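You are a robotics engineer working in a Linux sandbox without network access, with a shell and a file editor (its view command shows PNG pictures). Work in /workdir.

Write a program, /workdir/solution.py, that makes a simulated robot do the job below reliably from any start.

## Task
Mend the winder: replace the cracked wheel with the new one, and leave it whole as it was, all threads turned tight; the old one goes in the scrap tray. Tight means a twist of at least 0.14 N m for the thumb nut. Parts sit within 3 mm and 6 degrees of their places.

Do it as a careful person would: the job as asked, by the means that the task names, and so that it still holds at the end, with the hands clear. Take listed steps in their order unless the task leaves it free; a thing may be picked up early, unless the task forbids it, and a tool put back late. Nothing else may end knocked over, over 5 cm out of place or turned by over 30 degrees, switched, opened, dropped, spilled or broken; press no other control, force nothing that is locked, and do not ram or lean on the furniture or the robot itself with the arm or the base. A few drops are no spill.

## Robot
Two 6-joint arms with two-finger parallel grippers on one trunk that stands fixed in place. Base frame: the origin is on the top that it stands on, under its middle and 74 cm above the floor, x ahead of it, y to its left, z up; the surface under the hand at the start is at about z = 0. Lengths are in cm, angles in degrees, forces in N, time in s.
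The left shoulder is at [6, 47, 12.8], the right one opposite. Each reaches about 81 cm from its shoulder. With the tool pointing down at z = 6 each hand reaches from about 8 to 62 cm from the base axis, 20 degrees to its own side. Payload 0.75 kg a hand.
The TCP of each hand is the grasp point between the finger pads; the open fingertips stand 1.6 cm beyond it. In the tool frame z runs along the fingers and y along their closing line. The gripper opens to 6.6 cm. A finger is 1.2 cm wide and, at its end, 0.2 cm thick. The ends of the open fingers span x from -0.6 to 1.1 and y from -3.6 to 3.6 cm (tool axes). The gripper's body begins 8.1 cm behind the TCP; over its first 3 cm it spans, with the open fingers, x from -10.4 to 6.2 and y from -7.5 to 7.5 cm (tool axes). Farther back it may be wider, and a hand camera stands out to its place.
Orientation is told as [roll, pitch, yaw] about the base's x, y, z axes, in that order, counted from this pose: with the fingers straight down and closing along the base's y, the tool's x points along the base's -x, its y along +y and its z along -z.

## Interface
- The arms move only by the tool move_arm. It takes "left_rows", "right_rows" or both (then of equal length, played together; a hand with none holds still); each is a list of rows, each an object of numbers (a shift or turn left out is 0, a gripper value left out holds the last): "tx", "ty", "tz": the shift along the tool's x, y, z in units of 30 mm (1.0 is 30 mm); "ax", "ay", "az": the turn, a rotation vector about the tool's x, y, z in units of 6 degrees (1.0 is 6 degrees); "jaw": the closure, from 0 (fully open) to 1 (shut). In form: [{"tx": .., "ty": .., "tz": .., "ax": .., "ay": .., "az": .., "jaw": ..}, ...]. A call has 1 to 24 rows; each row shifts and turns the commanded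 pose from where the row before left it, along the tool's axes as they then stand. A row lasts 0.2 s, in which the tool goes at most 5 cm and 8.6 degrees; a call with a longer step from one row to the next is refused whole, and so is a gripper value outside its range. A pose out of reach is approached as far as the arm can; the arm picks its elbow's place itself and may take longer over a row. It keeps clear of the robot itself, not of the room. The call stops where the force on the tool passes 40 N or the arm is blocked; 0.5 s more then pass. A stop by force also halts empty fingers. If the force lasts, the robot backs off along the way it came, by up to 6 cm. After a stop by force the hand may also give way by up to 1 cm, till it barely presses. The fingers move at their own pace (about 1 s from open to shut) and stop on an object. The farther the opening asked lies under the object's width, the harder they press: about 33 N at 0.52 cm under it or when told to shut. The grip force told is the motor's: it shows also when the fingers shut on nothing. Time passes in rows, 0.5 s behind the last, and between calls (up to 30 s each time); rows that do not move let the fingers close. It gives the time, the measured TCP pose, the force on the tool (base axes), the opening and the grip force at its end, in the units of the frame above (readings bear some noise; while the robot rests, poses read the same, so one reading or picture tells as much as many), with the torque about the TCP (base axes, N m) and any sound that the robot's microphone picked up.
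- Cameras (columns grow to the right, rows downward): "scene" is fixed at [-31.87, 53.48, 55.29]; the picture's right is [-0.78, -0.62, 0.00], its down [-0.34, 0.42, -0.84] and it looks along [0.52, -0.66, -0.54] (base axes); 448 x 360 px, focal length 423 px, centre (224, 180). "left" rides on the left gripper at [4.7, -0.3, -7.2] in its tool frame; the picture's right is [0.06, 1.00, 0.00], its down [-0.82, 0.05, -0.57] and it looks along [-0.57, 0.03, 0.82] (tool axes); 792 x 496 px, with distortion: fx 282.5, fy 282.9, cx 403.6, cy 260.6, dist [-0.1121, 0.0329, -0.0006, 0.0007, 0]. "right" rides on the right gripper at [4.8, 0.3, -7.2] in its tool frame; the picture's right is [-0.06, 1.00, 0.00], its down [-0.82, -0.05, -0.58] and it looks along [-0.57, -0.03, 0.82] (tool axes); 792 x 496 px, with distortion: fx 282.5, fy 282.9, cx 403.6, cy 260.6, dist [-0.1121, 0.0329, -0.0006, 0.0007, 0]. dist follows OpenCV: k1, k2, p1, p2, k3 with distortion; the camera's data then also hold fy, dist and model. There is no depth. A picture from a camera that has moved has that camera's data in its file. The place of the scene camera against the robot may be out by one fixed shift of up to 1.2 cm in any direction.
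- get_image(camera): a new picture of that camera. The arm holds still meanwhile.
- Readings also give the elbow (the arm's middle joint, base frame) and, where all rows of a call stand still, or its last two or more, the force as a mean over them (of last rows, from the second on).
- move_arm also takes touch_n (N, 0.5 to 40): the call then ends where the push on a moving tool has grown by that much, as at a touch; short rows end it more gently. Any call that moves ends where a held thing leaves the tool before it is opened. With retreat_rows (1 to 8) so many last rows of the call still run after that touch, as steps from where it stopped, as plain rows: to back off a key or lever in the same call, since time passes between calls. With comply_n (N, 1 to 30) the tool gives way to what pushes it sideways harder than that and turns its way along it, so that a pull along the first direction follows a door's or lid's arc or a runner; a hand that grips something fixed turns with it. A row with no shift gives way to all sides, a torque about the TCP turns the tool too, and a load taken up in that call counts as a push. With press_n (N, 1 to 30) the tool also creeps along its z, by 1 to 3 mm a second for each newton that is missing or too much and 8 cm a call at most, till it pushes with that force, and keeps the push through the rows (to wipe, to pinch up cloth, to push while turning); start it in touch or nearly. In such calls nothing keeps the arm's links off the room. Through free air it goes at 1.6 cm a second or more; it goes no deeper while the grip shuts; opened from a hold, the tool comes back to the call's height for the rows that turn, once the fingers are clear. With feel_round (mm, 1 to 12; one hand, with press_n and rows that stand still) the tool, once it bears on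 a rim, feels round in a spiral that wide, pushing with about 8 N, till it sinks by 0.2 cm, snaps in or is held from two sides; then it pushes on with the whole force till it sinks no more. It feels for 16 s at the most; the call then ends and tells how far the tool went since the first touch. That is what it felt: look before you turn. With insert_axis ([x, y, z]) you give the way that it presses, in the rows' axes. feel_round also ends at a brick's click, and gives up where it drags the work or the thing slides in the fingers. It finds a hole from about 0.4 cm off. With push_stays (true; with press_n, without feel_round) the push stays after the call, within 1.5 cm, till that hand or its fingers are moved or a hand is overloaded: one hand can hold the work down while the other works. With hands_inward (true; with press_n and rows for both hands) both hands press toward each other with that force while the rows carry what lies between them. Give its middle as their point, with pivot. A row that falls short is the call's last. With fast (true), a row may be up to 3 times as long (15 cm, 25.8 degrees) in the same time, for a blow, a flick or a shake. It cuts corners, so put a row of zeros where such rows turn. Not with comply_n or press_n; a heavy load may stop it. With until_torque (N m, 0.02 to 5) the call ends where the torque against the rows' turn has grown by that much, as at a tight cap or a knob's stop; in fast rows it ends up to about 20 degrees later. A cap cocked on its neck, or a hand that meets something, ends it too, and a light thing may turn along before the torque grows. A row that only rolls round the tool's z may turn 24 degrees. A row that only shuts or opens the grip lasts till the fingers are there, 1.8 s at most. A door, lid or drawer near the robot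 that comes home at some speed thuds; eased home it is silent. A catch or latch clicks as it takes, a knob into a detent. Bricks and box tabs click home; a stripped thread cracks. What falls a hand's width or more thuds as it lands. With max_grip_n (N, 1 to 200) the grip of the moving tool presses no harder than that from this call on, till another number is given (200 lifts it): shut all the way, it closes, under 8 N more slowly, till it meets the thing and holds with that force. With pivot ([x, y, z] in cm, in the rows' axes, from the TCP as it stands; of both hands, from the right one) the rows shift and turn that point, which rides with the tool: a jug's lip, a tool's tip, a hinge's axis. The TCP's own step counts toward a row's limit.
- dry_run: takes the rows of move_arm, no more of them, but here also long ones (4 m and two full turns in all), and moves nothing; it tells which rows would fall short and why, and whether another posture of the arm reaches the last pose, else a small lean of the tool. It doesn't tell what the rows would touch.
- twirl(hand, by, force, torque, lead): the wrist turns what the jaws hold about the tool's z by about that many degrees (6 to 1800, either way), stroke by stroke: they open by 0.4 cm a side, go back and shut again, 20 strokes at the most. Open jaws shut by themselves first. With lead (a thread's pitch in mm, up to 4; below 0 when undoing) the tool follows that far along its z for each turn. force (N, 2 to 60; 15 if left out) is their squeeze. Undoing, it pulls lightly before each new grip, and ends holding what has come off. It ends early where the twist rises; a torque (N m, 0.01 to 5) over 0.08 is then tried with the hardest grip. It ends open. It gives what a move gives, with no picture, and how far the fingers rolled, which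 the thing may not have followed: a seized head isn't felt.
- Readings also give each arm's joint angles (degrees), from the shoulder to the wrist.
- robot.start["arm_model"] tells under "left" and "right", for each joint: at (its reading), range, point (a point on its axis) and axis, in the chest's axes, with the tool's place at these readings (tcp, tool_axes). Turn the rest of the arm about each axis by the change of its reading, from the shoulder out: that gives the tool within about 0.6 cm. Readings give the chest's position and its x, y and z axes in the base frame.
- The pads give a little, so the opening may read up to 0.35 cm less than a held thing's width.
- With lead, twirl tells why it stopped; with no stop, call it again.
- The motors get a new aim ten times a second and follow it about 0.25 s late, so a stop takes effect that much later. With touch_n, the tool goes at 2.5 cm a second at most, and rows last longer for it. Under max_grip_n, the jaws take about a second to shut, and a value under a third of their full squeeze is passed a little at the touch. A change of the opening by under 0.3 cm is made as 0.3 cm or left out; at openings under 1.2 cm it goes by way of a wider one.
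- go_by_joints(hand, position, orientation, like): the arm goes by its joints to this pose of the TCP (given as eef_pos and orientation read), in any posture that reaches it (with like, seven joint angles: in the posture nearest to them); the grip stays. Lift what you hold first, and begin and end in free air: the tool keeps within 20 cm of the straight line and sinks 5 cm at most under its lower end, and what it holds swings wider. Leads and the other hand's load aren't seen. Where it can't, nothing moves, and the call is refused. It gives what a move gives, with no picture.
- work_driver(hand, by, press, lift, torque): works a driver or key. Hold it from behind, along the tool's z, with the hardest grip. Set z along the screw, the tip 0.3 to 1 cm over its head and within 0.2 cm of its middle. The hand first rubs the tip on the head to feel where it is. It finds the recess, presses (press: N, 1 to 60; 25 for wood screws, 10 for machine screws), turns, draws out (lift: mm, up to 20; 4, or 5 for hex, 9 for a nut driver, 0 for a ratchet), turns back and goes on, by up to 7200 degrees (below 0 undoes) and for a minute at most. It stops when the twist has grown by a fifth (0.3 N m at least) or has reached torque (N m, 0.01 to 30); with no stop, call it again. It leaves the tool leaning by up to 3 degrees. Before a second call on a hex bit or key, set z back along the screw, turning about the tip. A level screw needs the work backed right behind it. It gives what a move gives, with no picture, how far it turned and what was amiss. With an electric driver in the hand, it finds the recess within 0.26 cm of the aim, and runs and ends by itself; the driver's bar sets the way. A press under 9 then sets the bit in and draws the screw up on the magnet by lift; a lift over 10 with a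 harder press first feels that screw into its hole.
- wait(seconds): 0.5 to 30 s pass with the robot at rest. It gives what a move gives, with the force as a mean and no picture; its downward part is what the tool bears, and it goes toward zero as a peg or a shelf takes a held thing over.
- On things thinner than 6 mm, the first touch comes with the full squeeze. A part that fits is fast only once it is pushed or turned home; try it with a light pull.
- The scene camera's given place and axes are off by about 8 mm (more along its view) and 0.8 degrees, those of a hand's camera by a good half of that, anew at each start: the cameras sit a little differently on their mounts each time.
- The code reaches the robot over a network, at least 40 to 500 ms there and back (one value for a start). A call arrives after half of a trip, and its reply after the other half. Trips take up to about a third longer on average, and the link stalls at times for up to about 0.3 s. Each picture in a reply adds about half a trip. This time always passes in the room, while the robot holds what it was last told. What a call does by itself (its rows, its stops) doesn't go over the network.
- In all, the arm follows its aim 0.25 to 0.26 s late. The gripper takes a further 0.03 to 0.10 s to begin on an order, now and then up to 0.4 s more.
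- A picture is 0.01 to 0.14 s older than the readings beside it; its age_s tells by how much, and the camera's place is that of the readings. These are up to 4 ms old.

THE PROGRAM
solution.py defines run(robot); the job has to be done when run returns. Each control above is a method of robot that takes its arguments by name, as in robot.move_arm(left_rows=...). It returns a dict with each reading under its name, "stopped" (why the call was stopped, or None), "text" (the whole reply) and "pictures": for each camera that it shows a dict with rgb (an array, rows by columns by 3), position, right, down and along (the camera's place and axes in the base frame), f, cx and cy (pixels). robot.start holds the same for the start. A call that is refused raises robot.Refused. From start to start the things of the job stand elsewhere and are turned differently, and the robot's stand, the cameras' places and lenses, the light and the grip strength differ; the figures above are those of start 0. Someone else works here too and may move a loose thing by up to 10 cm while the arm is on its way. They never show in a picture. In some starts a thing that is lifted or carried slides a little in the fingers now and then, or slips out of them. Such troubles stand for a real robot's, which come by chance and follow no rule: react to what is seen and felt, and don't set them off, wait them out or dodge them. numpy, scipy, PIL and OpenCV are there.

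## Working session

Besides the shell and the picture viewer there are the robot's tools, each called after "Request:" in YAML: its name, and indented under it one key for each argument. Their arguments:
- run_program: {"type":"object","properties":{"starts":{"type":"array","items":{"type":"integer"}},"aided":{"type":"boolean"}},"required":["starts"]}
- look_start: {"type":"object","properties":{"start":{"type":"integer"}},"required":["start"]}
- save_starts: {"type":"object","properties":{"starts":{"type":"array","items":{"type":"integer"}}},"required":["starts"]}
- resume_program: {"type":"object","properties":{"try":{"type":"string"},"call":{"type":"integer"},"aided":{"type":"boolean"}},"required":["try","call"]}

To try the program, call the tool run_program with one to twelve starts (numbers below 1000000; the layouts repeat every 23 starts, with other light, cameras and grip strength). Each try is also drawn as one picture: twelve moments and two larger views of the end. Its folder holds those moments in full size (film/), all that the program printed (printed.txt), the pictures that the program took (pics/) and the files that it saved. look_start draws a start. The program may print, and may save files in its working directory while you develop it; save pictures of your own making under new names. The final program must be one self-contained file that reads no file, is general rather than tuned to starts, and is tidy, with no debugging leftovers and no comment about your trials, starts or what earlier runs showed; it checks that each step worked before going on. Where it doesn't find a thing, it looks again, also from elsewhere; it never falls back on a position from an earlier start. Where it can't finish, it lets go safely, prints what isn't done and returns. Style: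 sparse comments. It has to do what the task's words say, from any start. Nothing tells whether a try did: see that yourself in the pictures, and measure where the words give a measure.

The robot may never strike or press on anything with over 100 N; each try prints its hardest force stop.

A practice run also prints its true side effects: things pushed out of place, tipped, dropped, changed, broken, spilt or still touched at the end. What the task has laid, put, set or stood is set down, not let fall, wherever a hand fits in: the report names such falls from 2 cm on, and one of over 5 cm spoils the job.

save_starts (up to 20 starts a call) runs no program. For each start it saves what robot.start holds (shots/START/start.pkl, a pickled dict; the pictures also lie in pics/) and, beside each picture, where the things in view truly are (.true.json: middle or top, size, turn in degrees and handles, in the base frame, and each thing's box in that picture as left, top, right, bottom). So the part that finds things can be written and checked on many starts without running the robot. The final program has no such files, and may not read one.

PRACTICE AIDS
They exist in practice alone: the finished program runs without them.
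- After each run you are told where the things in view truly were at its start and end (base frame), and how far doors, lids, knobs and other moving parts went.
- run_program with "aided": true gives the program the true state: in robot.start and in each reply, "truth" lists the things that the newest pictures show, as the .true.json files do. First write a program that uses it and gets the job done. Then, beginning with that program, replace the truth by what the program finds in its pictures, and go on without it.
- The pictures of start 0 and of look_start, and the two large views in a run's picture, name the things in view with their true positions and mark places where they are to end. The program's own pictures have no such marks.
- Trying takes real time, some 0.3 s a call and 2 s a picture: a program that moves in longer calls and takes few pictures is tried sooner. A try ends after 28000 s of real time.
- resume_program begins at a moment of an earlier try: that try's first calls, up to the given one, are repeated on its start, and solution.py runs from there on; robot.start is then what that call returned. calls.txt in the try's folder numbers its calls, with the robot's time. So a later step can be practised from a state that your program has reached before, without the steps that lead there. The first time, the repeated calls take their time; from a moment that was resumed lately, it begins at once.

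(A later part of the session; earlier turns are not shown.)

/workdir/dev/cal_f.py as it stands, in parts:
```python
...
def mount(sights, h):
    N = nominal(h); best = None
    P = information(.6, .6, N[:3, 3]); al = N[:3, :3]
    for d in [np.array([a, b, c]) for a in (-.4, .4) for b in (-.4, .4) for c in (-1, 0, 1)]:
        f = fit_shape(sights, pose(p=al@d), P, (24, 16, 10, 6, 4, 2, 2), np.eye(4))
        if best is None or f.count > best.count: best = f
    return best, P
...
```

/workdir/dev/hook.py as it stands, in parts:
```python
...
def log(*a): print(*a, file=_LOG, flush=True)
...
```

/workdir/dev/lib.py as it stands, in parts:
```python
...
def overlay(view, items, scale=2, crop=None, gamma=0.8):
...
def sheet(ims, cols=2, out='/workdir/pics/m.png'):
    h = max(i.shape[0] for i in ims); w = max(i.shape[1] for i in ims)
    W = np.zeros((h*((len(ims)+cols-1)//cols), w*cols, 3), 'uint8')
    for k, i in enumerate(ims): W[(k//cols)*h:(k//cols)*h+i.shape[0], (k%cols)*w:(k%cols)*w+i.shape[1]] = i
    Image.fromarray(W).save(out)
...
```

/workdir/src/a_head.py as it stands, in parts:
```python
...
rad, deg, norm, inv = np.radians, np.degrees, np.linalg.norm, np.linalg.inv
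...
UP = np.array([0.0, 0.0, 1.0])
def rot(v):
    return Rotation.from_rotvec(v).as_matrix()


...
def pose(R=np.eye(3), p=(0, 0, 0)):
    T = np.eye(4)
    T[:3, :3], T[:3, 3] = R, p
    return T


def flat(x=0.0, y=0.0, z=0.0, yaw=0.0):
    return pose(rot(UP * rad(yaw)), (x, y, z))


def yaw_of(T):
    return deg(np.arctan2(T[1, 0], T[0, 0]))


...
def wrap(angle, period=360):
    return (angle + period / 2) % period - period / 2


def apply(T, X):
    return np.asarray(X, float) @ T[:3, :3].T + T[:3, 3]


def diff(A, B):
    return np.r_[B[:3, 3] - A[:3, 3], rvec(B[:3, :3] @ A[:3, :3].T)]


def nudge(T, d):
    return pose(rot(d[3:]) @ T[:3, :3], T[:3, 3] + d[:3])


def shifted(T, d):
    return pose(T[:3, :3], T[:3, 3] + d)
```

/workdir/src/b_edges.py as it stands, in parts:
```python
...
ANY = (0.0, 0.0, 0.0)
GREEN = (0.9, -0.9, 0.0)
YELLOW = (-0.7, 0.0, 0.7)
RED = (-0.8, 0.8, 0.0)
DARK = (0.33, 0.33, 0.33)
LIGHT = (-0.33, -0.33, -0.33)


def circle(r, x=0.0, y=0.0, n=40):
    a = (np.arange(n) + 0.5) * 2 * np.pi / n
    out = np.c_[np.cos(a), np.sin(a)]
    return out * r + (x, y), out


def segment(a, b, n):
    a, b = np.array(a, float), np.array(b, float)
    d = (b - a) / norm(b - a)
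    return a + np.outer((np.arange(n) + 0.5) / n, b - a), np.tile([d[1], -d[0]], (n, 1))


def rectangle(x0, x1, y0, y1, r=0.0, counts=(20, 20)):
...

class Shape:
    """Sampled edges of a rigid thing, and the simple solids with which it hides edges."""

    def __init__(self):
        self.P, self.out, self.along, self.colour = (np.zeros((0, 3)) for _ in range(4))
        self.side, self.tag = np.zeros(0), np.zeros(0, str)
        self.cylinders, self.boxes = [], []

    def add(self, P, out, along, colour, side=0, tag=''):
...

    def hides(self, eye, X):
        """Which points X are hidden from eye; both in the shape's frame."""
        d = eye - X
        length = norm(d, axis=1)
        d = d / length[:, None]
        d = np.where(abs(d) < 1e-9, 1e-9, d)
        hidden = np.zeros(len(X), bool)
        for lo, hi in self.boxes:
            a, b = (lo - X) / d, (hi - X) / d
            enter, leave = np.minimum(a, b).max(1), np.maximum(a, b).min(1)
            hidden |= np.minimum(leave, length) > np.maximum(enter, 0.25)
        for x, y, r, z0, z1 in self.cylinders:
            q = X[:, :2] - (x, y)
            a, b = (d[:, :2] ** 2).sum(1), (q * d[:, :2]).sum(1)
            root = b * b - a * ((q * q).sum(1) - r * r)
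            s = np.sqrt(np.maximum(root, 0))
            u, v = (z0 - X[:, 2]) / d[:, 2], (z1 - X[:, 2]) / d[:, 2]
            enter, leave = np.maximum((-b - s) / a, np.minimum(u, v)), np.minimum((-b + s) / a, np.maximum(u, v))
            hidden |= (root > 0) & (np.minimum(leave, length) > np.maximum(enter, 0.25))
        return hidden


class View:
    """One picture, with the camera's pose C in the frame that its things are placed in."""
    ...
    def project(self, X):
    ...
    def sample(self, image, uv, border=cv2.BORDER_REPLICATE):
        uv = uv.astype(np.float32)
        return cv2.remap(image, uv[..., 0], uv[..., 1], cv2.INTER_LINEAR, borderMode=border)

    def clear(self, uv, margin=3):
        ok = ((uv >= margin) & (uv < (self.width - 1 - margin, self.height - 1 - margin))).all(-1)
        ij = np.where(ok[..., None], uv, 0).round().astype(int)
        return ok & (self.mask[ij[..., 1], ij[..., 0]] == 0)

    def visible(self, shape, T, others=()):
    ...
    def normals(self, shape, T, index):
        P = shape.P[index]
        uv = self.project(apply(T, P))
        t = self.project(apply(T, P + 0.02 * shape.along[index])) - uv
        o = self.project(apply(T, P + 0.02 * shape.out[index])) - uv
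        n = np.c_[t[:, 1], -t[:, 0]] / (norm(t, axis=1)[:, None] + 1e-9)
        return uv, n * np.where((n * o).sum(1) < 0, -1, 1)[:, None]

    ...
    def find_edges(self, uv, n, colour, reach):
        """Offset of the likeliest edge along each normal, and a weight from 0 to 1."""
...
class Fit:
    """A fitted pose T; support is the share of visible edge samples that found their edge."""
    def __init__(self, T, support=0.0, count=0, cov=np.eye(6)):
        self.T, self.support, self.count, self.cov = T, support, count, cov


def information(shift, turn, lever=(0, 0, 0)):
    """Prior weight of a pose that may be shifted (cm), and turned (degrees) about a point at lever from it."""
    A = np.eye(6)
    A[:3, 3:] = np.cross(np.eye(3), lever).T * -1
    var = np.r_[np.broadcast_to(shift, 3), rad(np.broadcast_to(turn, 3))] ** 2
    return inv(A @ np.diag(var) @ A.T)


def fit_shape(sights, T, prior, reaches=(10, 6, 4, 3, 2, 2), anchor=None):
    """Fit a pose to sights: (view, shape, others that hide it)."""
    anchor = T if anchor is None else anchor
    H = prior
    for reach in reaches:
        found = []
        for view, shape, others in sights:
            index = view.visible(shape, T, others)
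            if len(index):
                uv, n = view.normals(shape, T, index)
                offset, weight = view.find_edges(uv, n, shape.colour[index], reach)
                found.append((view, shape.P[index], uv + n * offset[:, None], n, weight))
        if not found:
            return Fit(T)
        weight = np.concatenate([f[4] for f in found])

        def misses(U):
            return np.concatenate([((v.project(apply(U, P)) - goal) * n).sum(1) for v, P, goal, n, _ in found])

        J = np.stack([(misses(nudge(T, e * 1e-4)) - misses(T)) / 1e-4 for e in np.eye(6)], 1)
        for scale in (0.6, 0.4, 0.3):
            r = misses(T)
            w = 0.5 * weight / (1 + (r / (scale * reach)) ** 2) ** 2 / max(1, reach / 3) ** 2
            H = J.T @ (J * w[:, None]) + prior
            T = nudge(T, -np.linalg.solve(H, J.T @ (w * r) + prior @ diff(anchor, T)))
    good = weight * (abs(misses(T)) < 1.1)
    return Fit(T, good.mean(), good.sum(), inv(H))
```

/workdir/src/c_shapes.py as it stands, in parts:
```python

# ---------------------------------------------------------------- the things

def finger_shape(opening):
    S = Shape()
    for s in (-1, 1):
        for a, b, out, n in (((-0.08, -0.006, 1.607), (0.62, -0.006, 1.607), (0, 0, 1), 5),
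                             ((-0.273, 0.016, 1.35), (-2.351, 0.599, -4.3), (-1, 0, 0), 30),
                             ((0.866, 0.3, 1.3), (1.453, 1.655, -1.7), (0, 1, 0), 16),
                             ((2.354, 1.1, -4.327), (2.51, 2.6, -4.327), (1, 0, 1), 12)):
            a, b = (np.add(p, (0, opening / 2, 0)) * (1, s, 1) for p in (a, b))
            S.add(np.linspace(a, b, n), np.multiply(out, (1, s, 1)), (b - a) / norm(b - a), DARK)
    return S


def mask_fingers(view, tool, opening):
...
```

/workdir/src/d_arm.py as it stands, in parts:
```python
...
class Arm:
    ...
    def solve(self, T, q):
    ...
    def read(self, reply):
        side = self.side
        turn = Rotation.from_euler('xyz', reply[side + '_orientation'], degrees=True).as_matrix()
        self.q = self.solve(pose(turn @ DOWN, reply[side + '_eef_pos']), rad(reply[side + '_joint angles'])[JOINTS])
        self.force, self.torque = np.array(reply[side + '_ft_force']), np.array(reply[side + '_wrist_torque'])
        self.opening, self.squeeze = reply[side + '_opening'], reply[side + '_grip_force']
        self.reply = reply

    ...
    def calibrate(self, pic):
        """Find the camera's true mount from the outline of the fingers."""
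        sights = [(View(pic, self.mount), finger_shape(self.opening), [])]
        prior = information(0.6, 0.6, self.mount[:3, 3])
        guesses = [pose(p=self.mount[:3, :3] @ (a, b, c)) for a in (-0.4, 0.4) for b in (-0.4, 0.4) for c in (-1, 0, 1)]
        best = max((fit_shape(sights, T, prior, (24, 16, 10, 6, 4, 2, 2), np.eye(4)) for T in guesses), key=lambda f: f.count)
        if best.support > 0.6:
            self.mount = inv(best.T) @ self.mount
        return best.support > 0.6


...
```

View /workdir/pics/m.png

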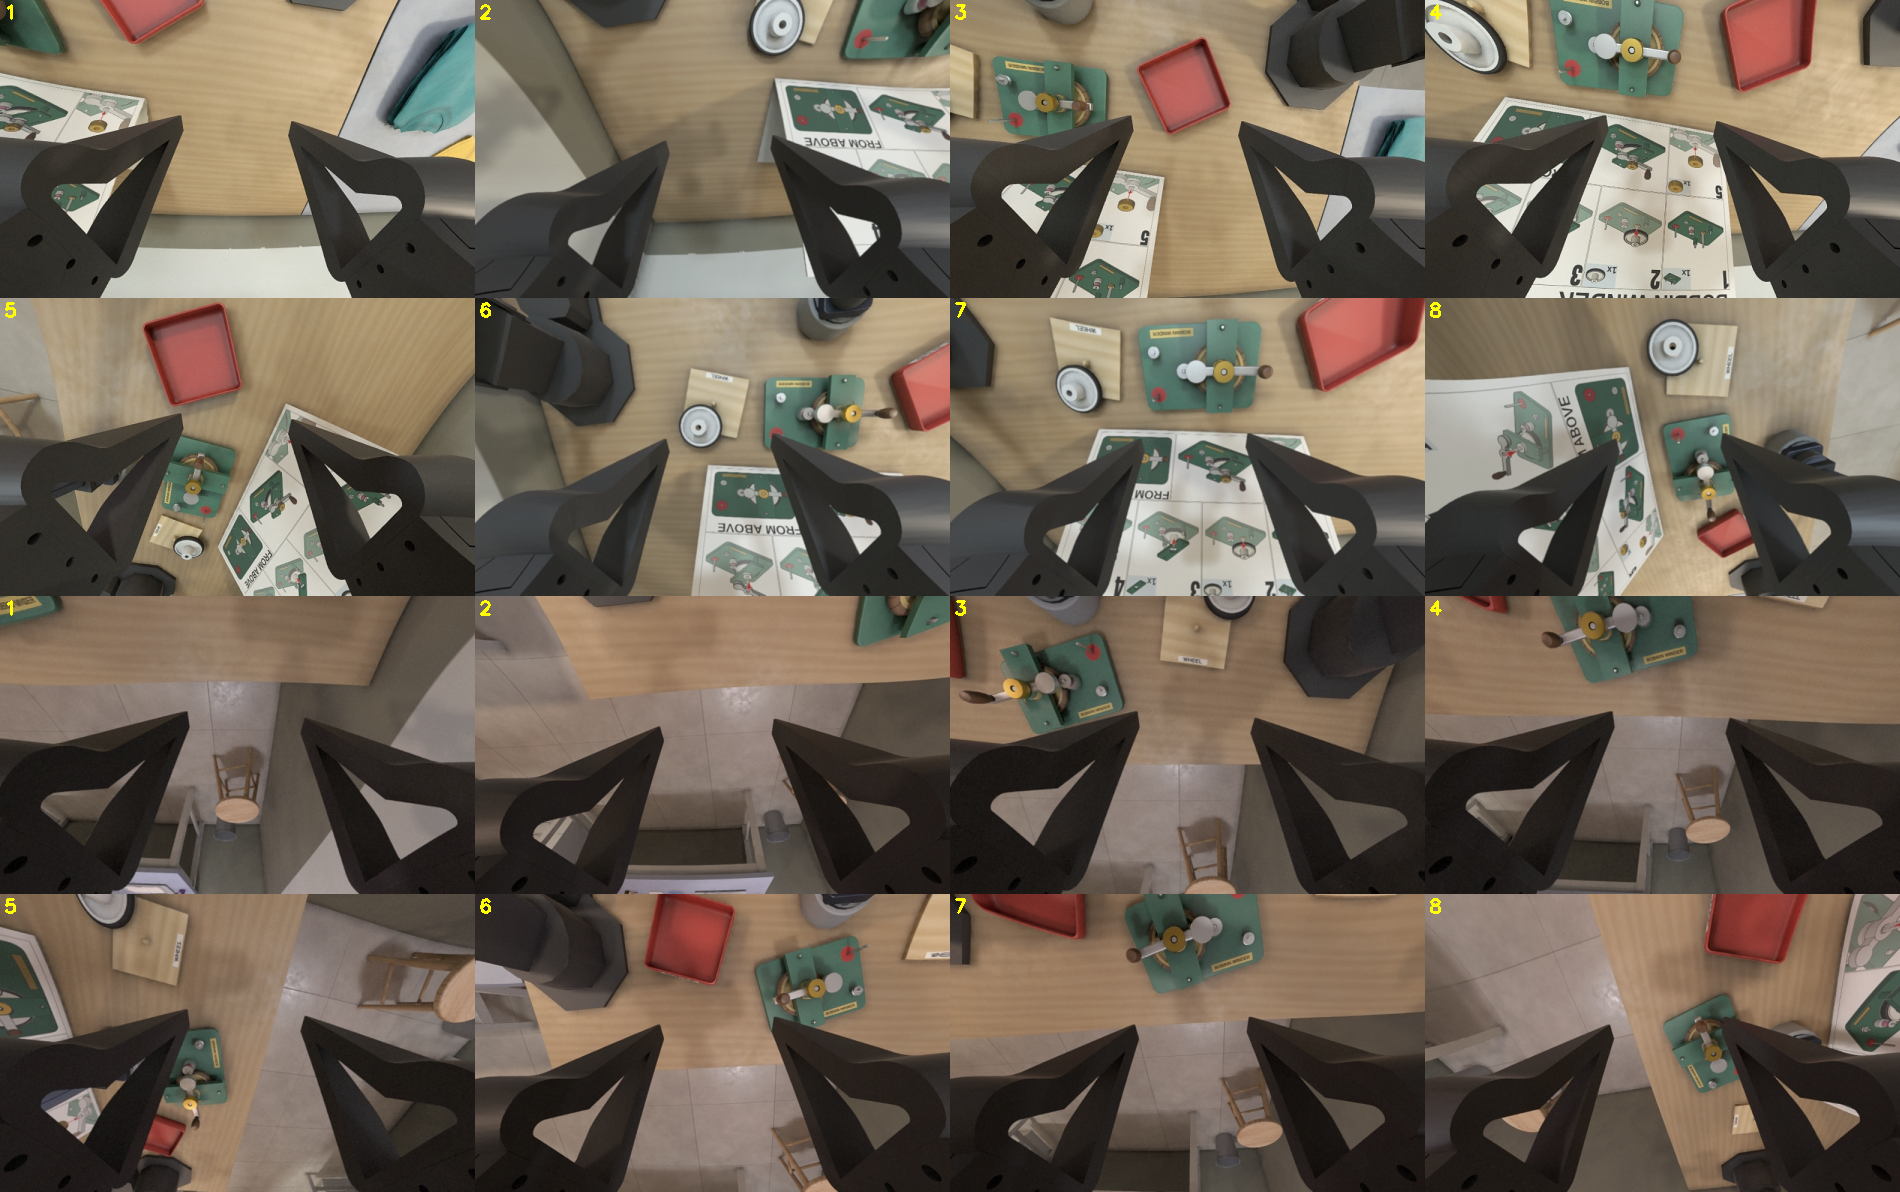

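```bash
cd /workdir; python - <<'E'
import re
s = open('src/b_edges.py').read()
s = s.replace("""LIGHT = (-0.33, -0.33, -0.33)
""", """LIGHT = (-0.33, -0.33, -0.33)
WHITE = (0.3, -0.1, -0.8)
""")
old = s[s.index("class Shape:"):s.index("    def hides(")]
new = '''def arc(outline, keep):
    return outline[0][keep(outline[1])], outline[1][keep(outline[1])]


class Shape:
    """Sampled edges of a rigid thing, and the simple solids with which it hides edges."""

    def __init__(self, *stack):
        self.P, self.out, self.along, self.colour = (np.zeros((0, 3)) for _ in range(4))
        self.side = np.zeros(0)
        self.cylinders, self.boxes = [], []
        for shape, z in stack:
            self.add(shape.P + UP * z, shape.out, shape.along, shape.colour, shape.side)
            self.boxes += [np.add(box, UP * z) for box in shape.boxes]
            self.cylinders += [np.add(cylinder, (0, 0, 0, z, z)) for cylinder in shape.cylinders]

    def add(self, P, out, along, colour, side=0):
        self.P, self.side = np.vstack([self.P, P]), np.r_[self.side, np.broadcast_to(side, len(P))]
        self.out = np.vstack([self.out, np.broadcast_to(out, P.shape)])
        self.along = np.vstack([self.along, np.broadcast_to(along, P.shape)])
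        self.colour = np.vstack([self.colour, np.broadcast_to(colour, P.shape)])

    def line(self, a, b, n, out, colour):
        self.add(np.linspace(a, b, n), out, np.subtract(b, a) / norm(np.subtract(b, a)), colour)

    def edge(self, outline, z, colour=ANY, side=0):
        """side 1 or -1 keeps the edge only where its outward wall faces the camera, or faces away."""
        pts, out = outline
        out = np.c_[out, np.zeros(len(out))]
        self.add(np.c_[pts, np.full(len(pts), z)], out, np.cross(UP, out), colour, side)

    def silhouette(self, outline, z0, z1, colour=ANY):
        self.edge(outline, z0, colour, 1)
        self.edge(outline, z1, colour, -1)

'''
s = s.replace(old, new)
s += '''

def candidates(view, shape, centre, radius, yaws, cell, count):
    """Likeliest level poses of the shape near centre, from edge maps of the picture laid flat at each edge's height."""
    middle = np.r_[(shape.P.min(0) + shape.P.max(0))[:2] / 2, 0]
    P = shape.P - middle
    half, pad = int(radius / cell), int(norm(P[:, :2], axis=1).max() / cell) + 2
    steps = np.arange(-half - pad, half + pad + 1) * cell
    grid = np.stack(np.meshgrid(centre[0] + steps, centre[1] + steps, [centre[2]], indexing='ij'), -1)[:, :, 0]
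    pixels = cell * view.f[0] / (view.C[2, 3] - centre[2])
    picture = np.log(cv2.GaussianBlur(view.img, (0, 0), 0.3 * pixels) + 10)
    slopes, maps = {}, {}

    def edge_map(level, direction, colour):
        if level not in slopes:
            uv = view.project(grid + UP * level * cell)
            laid = view.sample(picture, uv)
            seen = cv2.erode(view.clear(uv).astype(np.uint8), np.ones((3, 3), np.uint8))[..., None]
            slopes[level] = [cv2.Sobel(laid, -1, *d, scale=1 / 4) * seen for d in ((0, 1), (1, 0))]
        if (level, direction, colour) not in maps:
            c, s = np.float32([np.cos(direction * np.pi / 8), np.sin(direction * np.pi / 8)])
            gx, gy = slopes[level]
            across, along = c * gx + s * gy, c * gy - s * gx
            if any(colour):
                across, along = across @ np.float32(colour), along @ np.float32(colour)
            else:
                across, along = norm(across, axis=2) * 0.58, norm(along, axis=2) * 0.58
            strength = np.maximum(across - abs(along) - 0.02, 0)
            maps[level, direction, colour] = cv2.blur(cv2.dilate(strength / (strength + 0.1), np.ones((2, 2))), (2, 2), anchor=(0, 0))
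        return maps[level, direction, colour]

    size, found = 2 * half + 1, []
    for yaw in yaws:
        R = rot(UP * rad(yaw))
        cells, out = (P @ R.T / cell).round().astype(int), shape.out @ R.T
        directions = (np.arctan2(out[:, 1], out[:, 0]) * 8 / np.pi).round().astype(int) % 16
        score = np.zeros((size, size), np.float32)
        for (i, j, level), direction, colour in zip(cells + (pad, pad, 0), directions, shape.colour):
            score += edge_map(level, direction, tuple(colour))[i:i + size, j:j + size]
        for _ in range(count):
            i, j = np.unravel_index(score.argmax(), score.shape)
            found.append((score[i, j], pose(R, grid[i + pad, j + pad] - R @ middle)))
            score[max(i - 4, 0):i + 5, max(j - 4, 0):j + 5] = 0
    best = []
    for _, T in sorted(found, key=lambda f: -f[0]):
        if len(best) < count and all(norm(apply(T, P[::9]) - apply(U, P[::9]), axis=1).max() > 4 * cell for U in best):
            best.append(T)
    return best
'''
open('src/b_edges.py', 'w').write(s)
s = open('src/c_shapes.py').read()
s = s.replace("""            S.add(np.linspace(a, b, n), np.multiply(out, (1, s, 1)), (b - a) / norm(b - a), DARK)
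""", """            S.line(a, b, n, np.multiply(out, (1, s, 1)), DARK)
""")
s += '''

def base_shape():
    """The winder without its loose parts; the origin is under the axle and x points to the spool pin's end."""
    S = Shape()
    S.silhouette(rectangle(-6.48, 12.48, -6.58, 6.58, 1.43, (36, 26)), 0, 1.38, GREEN)
    S.edge(rectangle(3.9, 10.5, -5.95, -4.85, 0, (14, 3)), 1.49, YELLOW)
    S.edge(circle(1.3, 10.2, 3.8, 20), 1.49, RED)
    S.edge(circle(0.8, 10, -2.8, 12), 2.99, ANY, -1)
    S.edge(circle(1.03, 5.45, 0, 16), 4.33, ANY, -1)
    S.edge(circle(1.08, n=20), 1.75, YELLOW)
    S.edge(circle(0.295, n=10), AXLE_TOP, LIGHT)
    for y in (-5.41, 5.41):
        S.edge(circle(0.148, 0, y, 8), 5.16, LIGHT)
        S.edge(circle(0.78, 0, y, 12), 3.6)
        S.cylinders += [(0, y, 0.75, 1.4, 3.55), (0, y, 0.3, 3.5, 4.9)]
    S.cylinders += [(0, 0, 0.5, 1.8, 7.4), (5.45, 0, 1, 1, 4.2), (10.2, 3.8, 0.25, 1.4, 6.5), (10, -2.8, 0.8, 1.4, 2.85)]
    return S


def wheel_shape(tyre):
    S = Shape()
    S.silhouette(circle(4.2, n=60), 0.4, 1.02, tyre)
    S.edge(circle(3.7, n=60), 1.28, LIGHT)
    S.edge(circle(3.3, n=40), 1.28, DARK)
    S.edge(circle(1.36, n=24), 3.48)
    S.edge(circle(0.535, n=16), 3.48, DARK)
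    S.cylinders += [(0, 0, 4.1, 0.2, 0.8), (0, 0, 1.36, 0, 3.4)]
    return S


def bridge_shape():
    S = Shape()
    S.silhouette(rectangle(-2.1, 2.1, -6.4, 6.4, 0, (8, 24)), 0.1, 1.03)
    S.edge(circle(1.5, n=32), 1.03)
    for s in (-1, 1):
        S.edge(circle(0.385, 0, 5.41 * s, 10), 1.03, DARK)
        S.boxes += [np.sort([(-2.05, 1.5 * s, 0), (2.05, 6.35 * s, 0.95)], 0), np.sort([(1.5 * s, -1.5, 0), (2.05 * s, 1.5, 0.95)], 0)]
    return S


def crank_shape():
    S = Shape()
    S.edge(arc(circle(1.3, n=32), lambda out: abs(out[:, 1]) > 0.45), 1.04)
    S.edge(circle(0.528, n=16), 1.04, DARK)
    S.edge(arc(circle(1.48, 3.59, 0, 32), lambda out: out[:, 0] > -0.9), 0.96)
    S.edge(segment((-4.6, -0.565), (-1.4, -0.565), 10), 0.95)
    S.edge(segment((-1.4, 0.565), (-4.6, 0.565), 10), 0.95)
    S.edge(circle(0.6, -5.34, 0, 12), 3.72, ANY, -1)
    S.boxes += [np.array([(-6, -0.5, 0.1), (3, 0.5, 0.8)])]
    S.cylinders += [(0, 0, 1.25, 0, 0.9), (3.6, 0, 1.43, 0, 0.9), (-5.4, 0, 0.7, 0.7, 3.6)]
    return S


def nut_shape():
    S = Shape()
    S.edge(circle(1.343, n=32), 1.48, ANY, -1)
    S.edge(circle(1.37, n=32), 0.3, ANY, 1)
    S.edge(circle(0.44, n=16), 1.48, DARK)
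    S.cylinders += [(0, 0, 1.33, 0, 1.45)]
    return S


def tray_shape():
    S = Shape()
    S.silhouette(rectangle(-6.5, 6.5, -6.5, 6.5, 1.0, (20, 20)), 0, 2.6, RED)
    return S


def leaflet_shape():
    """The front of the tent-folded leaflet; the origin is under the middle of its ridge."""
    S = Shape()
    S.edge(segment((-TENT[0], -TENT[1]), (TENT[0], -TENT[1]), 50), 0, WHITE)
    for s in (-1, 1):
        S.line(TENT * (s, -0.98, 0.02), TENT * (s, -0.5, 0.5), 25, (s, 0, 0), WHITE)
    return S
'''
s = s.replace("""# ---------------------------------------------------------------- the things

""", """# ---------------------------------------------------------------- the things

AXLE_TOP = 7.7
TENT = np.array([21.0, 9.65, 26.5])


""")
open('src/c_shapes.py', 'w').write(s)
E
cat > dev/f1.py <<'E'
exec(open('/workdir/dev/lib.py').read())
import time
WINDER = Shape((base_shape(), 0), (wheel_shape(ANY), 1.8), (bridge_shape(), 3.6), (crank_shape(), 5.3), (nut_shape(), 6.3))
def vw(d):
    v = View(d['pic'], d['T'] @ d['mount']); mask_fingers(v, d['T'], d['opening']); return v
def rund(st): return glob.glob(f'/workdir/runs/01[78]_start{st}')[0]
def load(st, n): return pickle.load(open(f'{rund(st)}/v{n:03d}.pkl', 'rb'))
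def truths(st):
    out = {}
    for n in range(1, 9):
        for t in load(st, n)['truth']:
            if 'centre' in t: out[t['name']] = t
    return out
BASE = base_shape()
def find_winder(v, d):
    fits = []
    for T in candidates(v, BASE, (16, 0, 0), 24, range(0, 360, 6), .6, 4):
        P = information((2, 2, .01), (.01, .01, 6)); P = inv(inv(P) + inv(information(1., 4., d['T'][:3, 3] - T[:3, 3])))
        fits.append(fit_shape([(v, WINDER, [])], T, P, (12, 10, 8, 6, 4, 3, 2, 2)))
    return fits
if __name__ == '__main__':
  for st in list(range(23)) + [32]:
    tr = truths(st); row = []
    for n in (3, 6, 4, 7):
        d = load(st, n); v = vw(d); t0 = time.time(); fits = find_winder(v, d); k = int(np.argmax([f.count for f in fits])); f = fits[k]
        e = f.T[:3, 3] - np.r_[tr['thumb nut']['centre'][:2], 0]
        row.append(f"{k} {f.support:.2f} {f.count:3.0f} e{norm(e):.1f} y{wrap(yaw_of(f.T) - tr['thumb nut']['yaw']):4.0f}")
    print(st, ' | '.join(row), round(time.time() - t0, 1))
E
python dev/f1.py
```

```text
0 0 0.49 182 e2.9 y  -0 | 0 0.86 358 e0.6 y   2 | 0 0.93 383 e2.2 y  -1 | 0 0.92 436 e0.7 y   3 0.8
1 0 0.84 380 e1.0 y  -3 | 0 0.73 277 e2.8 y  -2 | 0 0.87 330 e0.8 y  -3 | 0 0.79 316 e1.5 y  -3 0.4
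2 1 0.82 314 e3.1 y  -0 | 1 0.89 267 e1.3 y   2 | 0 0.92 385 e2.3 y  -1 | 0 0.91 441 e1.2 y   1 0.4
3 2 0.91 281 e1.0 y  -1 | 0 0.80 240 e1.3 y  -3 | 0 0.94 395 e1.0 y  -1 | 0 0.90 403 e0.9 y  -3 0.6
4 0 0.79 296 e3.1 y   7 | 0 0.80 344 e2.2 y   0 | 0 0.78 246 e2.7 y   7 | 0 0.82 315 e1.7 y   0 0.5
5 0 0.81 308 e1.6 y  -0 | 0 0.78 320 e3.1 y   1 | 0 0.88 420 e1.3 y  -0 | 0 0.84 337 e2.3 y   1 0.5
6 3 0.94 115 e2.2 y  -3 | 0 0.98 174 e1.2 y  -1 | 0 0.87 406 e1.9 y  -2 | 0 0.94 458 e1.3 y  -1 0.5
7 0 0.81 322 e3.7 y  -1 | 0 0.92 354 e0.5 y  -3 | 0 0.84 402 e3.4 y   0 | 2 0.90 384 e0.9 y  -3 0.4
8 0 0.91 165 e3.8 y   2 | 3 0.67 223 e2.4 y  -1 | 0 0.93 440 e2.3 y   3 | 2 0.90 403 e2.3 y  -0 0.4
9 2 0.77 319 e0.9 y   2 | 0 0.85 376 e0.6 y  -0 | 2 0.83 307 e1.2 y   2 | 0 0.94 379 e0.8 y  -1 0.5
10 0 0.78 327 e0.5 y   0 | 0 0.81 351 e2.2 y   1 | 2 0.84 312 e0.3 y   0 | 0 0.81 217 e1.4 y   2 0.4
11 2 0.76 282 e2.2 y  -2 | 0 0.80 320 e1.7 y  -7 | 0 0.84 366 e1.8 y  -2 | 0 0.85 307 e1.9 y  -6 0.5
12 1 0.91 154 e1.2 y  -1 | 0 0.92 198 e2.4 y   1 | 3 0.92 441 e1.1 y  -1 | 1 0.91 434 e1.9 y   2 0.5
13 0 0.84 392 e1.3 y  -2 | 0 0.81 353 e3.8 y   3 | 0 0.89 387 e1.3 y  -3 | 0 0.88 409 e3.3 y   2 0.4
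14 0 0.84 211 e1.5 y  -5 | 0 0.85 169 e1.8 y  -2 | 0 0.88 420 e1.1 y  -5 | 0 0.88 392 e0.8 y  -2 0.5
15 0 0.78 325 e1.4 y  -1 | 0 0.85 318 e1.3 y  -2 | 0 0.86 408 e1.5 y  -1 | 0 0.91 415 e0.8 y  -2 0.6
16 2 0.83 327 e0.9 y   0 | 0 0.88 357 e1.5 y  -0 | 0 0.89 418 e0.5 y   1 | 2 0.92 359 e1.6 y  -0 0.5
17 0 0.80 328 e1.4 y   1 | 2 0.84 339 e0.6 y  -1 | 0 0.85 306 e1.7 y   1 | 2 0.86 347 e0.7 y  -0 0.4
18 0 0.83 345 e2.1 y  -2 | 2 0.81 343 e3.7 y   1 | 0 0.91 420 e2.1 y  -2 | 0 0.91 423 e3.2 y  -0 0.7
19 1 0.72 247 e2.8 y   0 | 0 0.85 279 e1.4 y  -1 | 0 0.87 368 e2.1 y  -1 | 2 0.95 452 e1.1 y  -1 0.6
20 2 0.38 165 e4.3 y   2 | 2 0.81 327 e1.9 y  -0 | 0 0.82 201 e3.7 y   1 | 0 0.89 383 e1.8 y  -0 0.6
21 0 0.81 238 e0.6 y  -1 | 0 0.76 254 e1.8 y  -1 | 0 0.90 425 e0.6 y  -1 | 0 0.89 427 e1.3 y  -1 0.6
22 0 0.78 326 e0.9 y  -5 | 0 0.77 287 e2.8 y  -5 | 0 0.85 381 e1.0 y  -5 | 0 0.86 366 e2.5 y  -5 0.6
32 2 0.77 347 e0.9 y   2 | 0 0.83 358 e0.6 y  -1 | 2 0.85 322 e1.1 y   2 | 0 0.95 384 e0.8 y  -1 0.6
```

```bash
cd /workdir; python - <<'E'
s = open('src/b_edges.py').read()
old = s[s.index("def information("):s.index("    anchor = T if anchor")]
new = '''def spread(shift, turn, lever=(0, 0, 0)):
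    """Covariance of a pose that may be shifted (cm), and turned (degrees) about a point at lever from it."""
    A = np.eye(6)
    A[:3, 3:] = np.cross(lever, np.eye(3)).T
    return A @ np.diag(np.r_[np.broadcast_to(shift, 3), rad(np.broadcast_to(turn, 3))] ** 2) @ A.T


def fit_shape(view, shape, T, cov, others=(), reaches=(8, 5, 3, 2, 2), anchor=None):
    """Fit the shape's pose to the picture's edges, from T on; cov is how far it may lie from anchor."""
    anchor, prior = T if anchor is None else anchor, inv(cov)
    for reach in reaches:
        index = view.visible(shape, T, others)
        if len(index) < 8:
            return Fit(T)
        uv, n = view.normals(shape, T, index)
        offset, weight = view.find_edges(uv, n, shape.colour[index], reach)
        P, goal = shape.P[index], uv + n * offset[:, None]

        def misses(U):
            return ((view.project(apply(U, P)) - goal) * n).sum(1)

        J = np.stack([(misses(nudge(T, e * 1e-4)) - misses(T)) / 1e-4 for e in np.eye(6)], 1)
        for scale in (0.6, 0.4, 0.3):
            r = misses(T)
            w = 0.5 * weight / (1 + (r / (scale * reach)) ** 2) ** 2 / max(1, reach / 3) ** 2
            H = J.T @ (J * w[:, None]) + prior
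            T = nudge(T, -np.linalg.solve(H, J.T @ (w * r) + prior @ diff(anchor, T)))
    good = weight * (abs(misses(T)) < 1.1)
    return Fit(T, good.mean(), good.sum(), inv(H))


def best_fit(view, shape, guesses, cov, others=(), jitter=0.3):
    """The best fit from several guesses, tried again from around itself in case it has caught a wrong edge."""
    fits = [(fit_shape(view, shape, T, cov, others, (12, 9, 6, 4, 3, 2)), T) for T in guesses]
    best, anchor = max(fits, key=lambda f: f[0].merit)
    for _ in range(2):
        around = [shifted(best.T, d * jitter) for d in np.r_[np.eye(3), -np.eye(3), np.zeros((1, 3))]]
        again = max((fit_shape(view, shape, T, cov, others, anchor=anchor) for T in around), key=lambda f: f.merit)
        best, gain = max(best, again, key=lambda f: f.merit), again.merit - best.merit
        if gain < 0.05 * best.merit:
            break
    return best
'''
s = s[:s.index("def information(")] + new + s[s.index("\n\ndef candidates("):]
s = s.replace("""        self.T, self.support, self.count, self.cov = T, support, count, cov
""", """        self.T, self.support, self.count, self.cov = T, support, count, cov
        self.merit = support * count
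""")
open('src/b_edges.py', 'w').write(s)
s = open('src/d_arm.py').read()
old = s[s.index("        sights = [(View(pic"):s.index("        if best.support > 0.6:")]
new = '''        view, shape, cov = View(pic, self.mount), finger_shape(self.opening), spread(0.6, 0.6, self.mount[:3, 3])
        guesses = [pose(p=self.mount[:3, :3] @ (a, b, c)) for a in (-0.4, 0.4) for b in (-0.4, 0.4) for c in (-1, 0, 1)]
        best = max((fit_shape(view, shape, T, cov, (), (24, 16, 10, 6, 4, 2, 2), np.eye(4)) for T in guesses), key=lambda f: f.count)
'''
s = s.replace(old, new)
open('src/d_arm.py', 'w').write(s)
E
python - <<'E'
import numpy as np
l=np.array([1.,2,3]); print(np.cross(np.eye(3), l).T*-1, np.cross(l,np.eye(3)).T)
E
cat > dev/f1.py <<'E'
exec(open('/workdir/dev/lib.py').read())
import time
WINDER = Shape((base_shape(), 0), (wheel_shape(ANY), 1.8), (bridge_shape(), 3.6), (crank_shape(), 5.3), (nut_shape(), 6.3))
def vw(d):
    v = View(d['pic'], d['T'] @ d['mount']); mask_fingers(v, d['T'], d['opening']); return v
def rund(st): return glob.glob(f'/workdir/runs/01[78]_start{st}')[0]
def load(st, n): return pickle.load(open(f'{rund(st)}/v{n:03d}.pkl', 'rb'))
def truths(st):
    out = {}
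    for n in range(1, 9):
        for t in load(st, n)['truth']:
            if 'centre' in t: out[t['name']] = t
    return out
BASE = base_shape()
def find_winder(v, d):
    c = candidates(v, BASE, (16, 0, 0), 24, range(0, 360, 6), .6, 4)
    return best_fit(v, WINDER, c, spread((2, 2, .01), (.01, .01, 6)) + spread(1., 4., d['T'][:3, 3] - c[0][:3, 3]))
if __name__ == '__main__':
  out = {}
  for st in list(range(23)) + [32]:
    tr = truths(st); row = []; t0 = time.time()
    for n in (3, 6, 4, 7):
        d = load(st, n); v = vw(d); f = find_winder(v, d); W = flat(*tr['thumb nut']['centre'][:2], 0, tr['thumb nut']['yaw'])
        out[st, n] = W @ inv(f.T) @ v.C
        row.append(f"{f.support:.2f} {f.count:3.0f}")
    print(st, ' | '.join(row), round(time.time() - t0, 1))
  pickle.dump(out, open('/workdir/dev/cams.pkl', 'wb'))
E
python dev/f1.py | tr '\n' ';'
cat > dev/f2.py <<'E'
exec(open('/workdir/dev/f1.py').read().split("if __name__")[0])
cams = pickle.load(open('/workdir/dev/cams.pkl', 'rb'))
TRAY, NEW, LEAF = tray_shape(), wheel_shape(DARK), leaflet_shape()
ims = []
for st in list(range(23)) + [32]:
    tr = truths(st); row = []; t0 = time.time()
    for n in (3, 6, 7):
        d = load(st, n); v = vw(d); v.C = cams[st, n]; items = []; s = 1 if n < 6 else -1
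        for name, S, c, r, yaws, cell, cov in (('scrap tray', TRAY, (14, 24 * s, 0), 22, range(0, 90, 7), .6, spread((2, 2, .4), (1, 1, 8))), ('new wheel', NEW, (14, 24 * s, .6), 22, [0], .35, spread((1, 1, .7), (7, 7, 1))), ('winder leaflet', LEAF, (42, 0, 0), 14, range(-120, -59, 3), .6, spread((2, 2, .4), (1, 1, 4)))):
            if n == 7 and name != 'winder leaflet': continue
            f = best_fit(v, S, candidates(v, S, c, r, yaws, cell, 4), cov); items.append((S, f.T))
            e = norm(f.T[:2, 3] - tr[name]['centre'][:2]) if name in tr else 99
            row.append(f"{name[:1]} {f.support:.2f} {f.count:3.0f} e{e:4.1f}")
        if st in (0, 3, 13, 16) and n != 7: ims.append(overlay(v, items, 1.15, (0, 0, 792, 400)))
    print(st, '|'.join(row), round(time.time() - t0, 1))
sheet(ims, 2)
E
echo; python dev/f2.py
```

```text
[[-0. -3.  2.]
 [ 3. -0. -1.]
 [-2.  1. -0.]] [[ 0. -3.  2.]
 [ 3.  0. -1.]
 [-2.  1.  0.]]
0 0.86 314 | 0.87 359 | 0.93 384 | 0.92 437 3.7;1 0.84 380 | 0.73 276 | 0.88 332 | 0.79 316 3.3;2 0.82 317 | 0.89 267 | 0.93 386 | 0.91 441 3.5;3 0.91 281 | 0.88 264 | 0.94 395 | 0.90 404 3.4;4 0.79 298 | 0.80 346 | 0.79 249 | 0.83 317 2.6;5 0.81 309 | 0.78 320 | 0.88 421 | 0.85 338 2.5;6 0.94 115 | 0.95 169 | 0.87 407 | 0.94 458 3.4;7 0.82 326 | 0.92 354 | 0.85 404 | 0.90 384 3.2;8 0.92 167 | 0.79 262 | 0.93 441 | 0.90 404 2.2;9 0.77 320 | 0.86 382 | 0.83 309 | 0.94 380 2.1;10 0.81 343 | 0.81 351 | 0.84 312 | 0.81 217 2.1;11 0.76 283 | 0.80 320 | 0.84 366 | 0.85 307 2.2;12 0.91 154 | 0.92 198 | 0.92 441 | 0.91 434 2.1;13 0.86 400 | 0.82 353 | 0.90 390 | 0.88 409 2.8;14 0.85 214 | 0.85 170 | 0.88 421 | 0.89 395 3.1;15 0.78 325 | 0.86 319 | 0.87 409 | 0.91 416 3.3;16 0.82 326 | 0.89 363 | 0.89 417 | 0.92 359 3.0;17 0.80 329 | 0.84 339 | 0.84 306 |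 0.86 347 3.0;18 0.83 346 | 0.80 339 | 0.91 421 | 0.91 423 3.3;19 0.76 258 | 0.85 279 | 0.87 368 | 0.95 452 3.7;20 0.80 336 | 0.82 332 | 0.83 204 | 0.90 387 4.0;21 0.81 238 | 0.77 259 | 0.91 426 | 0.90 431 3.4;22 0.78 327 | 0.78 289 | 0.87 391 | 0.86 366 3.4;32 0.77 347 | 0.84 364 | 0.85 322 | 0.95 384 3.3;
0 s 1.00  96 e 0.1|n 0.24  48 e28.6|w 1.00  36 e 0.3|s 0.17  17 e40.8|n 0.97 194 e 0.2|w 0.92  46 e12.5|w 0.84  54 e 0.3 2.1
1 s 1.00  90 e 0.0|n 0.33  65 e21.5|w 1.00  39 e 0.2|s 0.19  14 e36.9|n 0.81 163 e 0.2|w 1.00  44 e 0.2|w 0.43  22 e16.6 1.8
2 s 0.98  94 e 0.0|n 0.28  56 e35.8|w 1.00  37 e 0.3|s 0.20  19 e38.0|n 0.99 194 e 0.1|w 1.00  48 e 0.5|w 0.77  34 e15.4 1.6
3 s 1.00  96 e 0.1|n 0.30  60 e72.8|w 0.56  19 e 0.5|s 0.26  12 e25.5|n 0.98 181 e 0.3|w 0.67  35 e 0.4|w 0.65  33 e12.5 2.0
4 s 1.00  85 e 0.2|n 0.28  53 e27.4|w 0.76  32 e 0.3|s 0.37  22 e35.3|n 0.96 191 e 0.1|w 0.86  43 e 0.4|w 0.62  34 e15.4 2.0
5 s 1.00  96 e 0.2|n 0.23  45 e39.3|w 0.97  35 e 0.3|s 0.37  20 e28.7|n 0.99 198 e 0.0|w 1.00  41 e 0.1|w 0.89  58 e 0.2 2.0
6 s 1.00  96 e 0.5|n 0.24  43 e38.0|w 0.95  37 e 0.4|s 0.22  21 e18.3|n 0.96 172 e 0.2|w 0.80  39 e 0.4|w 0.77  36 e15.5 2.0
7 s 0.99  95 e 0.1|n 0.23  42 e38.9|w 1.00  45 e 0.3|s 0.21  20 e39.3|n 0.94 189 e 0.3|w 1.00  48 e 0.4|w 0.81  38 e15.2 2.1
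8 s 0.86  83 e 0.2|n 0.29  58 e68.5|w 1.00  52 e 0.5|s 0.36  21 e25.0|n 0.96 193 e 0.1|w 0.90  38 e13.2|w 1.00  27 e 0.7 2.1
9 s 0.23  22 e38.2|n 0.99  64 e 0.2|w 0.50  26 e60.3|s 1.00  81 e 0.2|n 0.22  45 e37.7|w 0.91  27 e60.3|w 0.68  32 e59.7 2.1
10 s 1.00  96 e 0.3|n 0.27  53 e30.7|w 1.00  46 e 0.7|s 0.48  21 e32.1|n 0.97 194 e 0.6|w 1.00  42 e 0.4|w 0.65  37 e 0.7 2.1
11 s 1.00  83 e 0.1|n 0.21  43 e27.3|w 1.00  38 e 0.5|s 0.21  15 e38.3|n 0.95 190 e 0.3|w 1.00  46 e 0.2|w 0.77  41 e 0.5 2.0
12 s 1.00  96 e 0.3|n 0.15  29 e72.4|w 1.00  43 e 0.3|s 0.22  21 e20.1|n 1.00 200 e 0.1|w 1.00  37 e 0.2|w 0.64  34 e 0.5 2.1
13 s 0.95  91 e 0.6|n 0.24  49 e31.1|w 0.95  46 e 0.6|s 0.29  22 e35.3|n 0.97 194 e 0.0|w 0.91  43 e12.5|w 0.43  28 e15.4 2.3
14 s 1.00  93 e 0.3|n 0.22  41 e62.8|w 1.00  34 e 0.4|s 0.15  14 e26.8|n 0.98 196 e 0.3|w 0.96  46 e 0.4|w 0.53  33 e15.4 2.3
15 s 1.00  96 e 0.2|n 0.15  31 e75.5|w 1.00  38 e 0.6|s 0.26  25 e44.7|n 0.29  59 e24.0|w 1.00  50 e 0.3|w 0.80  37 e15.5 2.2
16 s 0.99  95 e 0.2|n 0.24  48 e31.6|w 1.00  33 e 0.7|s 0.17  12 e27.6|n 0.91 174 e 0.2|w 0.72  38 e 0.5|w 0.71  36 e15.6 2.1
17 s 0.98  94 e 0.2|n 0.21  41 e37.1|w 1.00  47 e 0.4|s 0.37  22 e31.3|n 0.25  51 e33.2|w 0.97  39 e 0.2|w 0.78  31 e11.1 1.7
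18 s 0.99  95 e 0.1|n 0.26  48 e34.0|w 1.00  38 e 0.2|s 0.23  22 e34.3|n 0.96 137 e 0.1|w 0.98  50 e 0.5|w 0.72  38 e15.3 2.3
19 s 1.00  96 e 0.1|n 0.16  33 e29.6|w 1.00  46 e 0.1|s 0.31  21 e22.8|n 0.97 168 e 0.1|w 1.00  39 e 0.4|w 0.56  56 e24.1 2.1
20 s 0.97  93 e 0.2|n 0.23  47 e72.5|w 0.84  28 e 0.9|s 0.30  22 e31.1|n 1.00 200 e 0.2|w 0.96  45 e 0.4|w 0.51  37 e15.6 1.8
21 s 1.00  86 e 0.0|n 0.21  38 e28.7|w 1.00  42 e 0.2|s 0.27  22 e32.9|n 0.97 194 e 0.3|w 1.00  40 e 0.4|w 1.00  35 e 0.6 1.7
22 s 1.00  96 e 0.1|n 0.24  46 e32.4|w 1.00  43 e 0.4|s 0.27  21 e27.9|n 0.99 182 e 0.1|w 0.94  48 e 0.3|w 0.80  37 e15.2 1.9
32 s 0.22  21 e38.3|n 0.99  71 e 0.2|w 0.49  24 e60.3|s 1.00  81 e 0.2|n 0.32  64 e34.9|w 0.80  30 e60.2|w 0.79  34 e59.7 2.0
```

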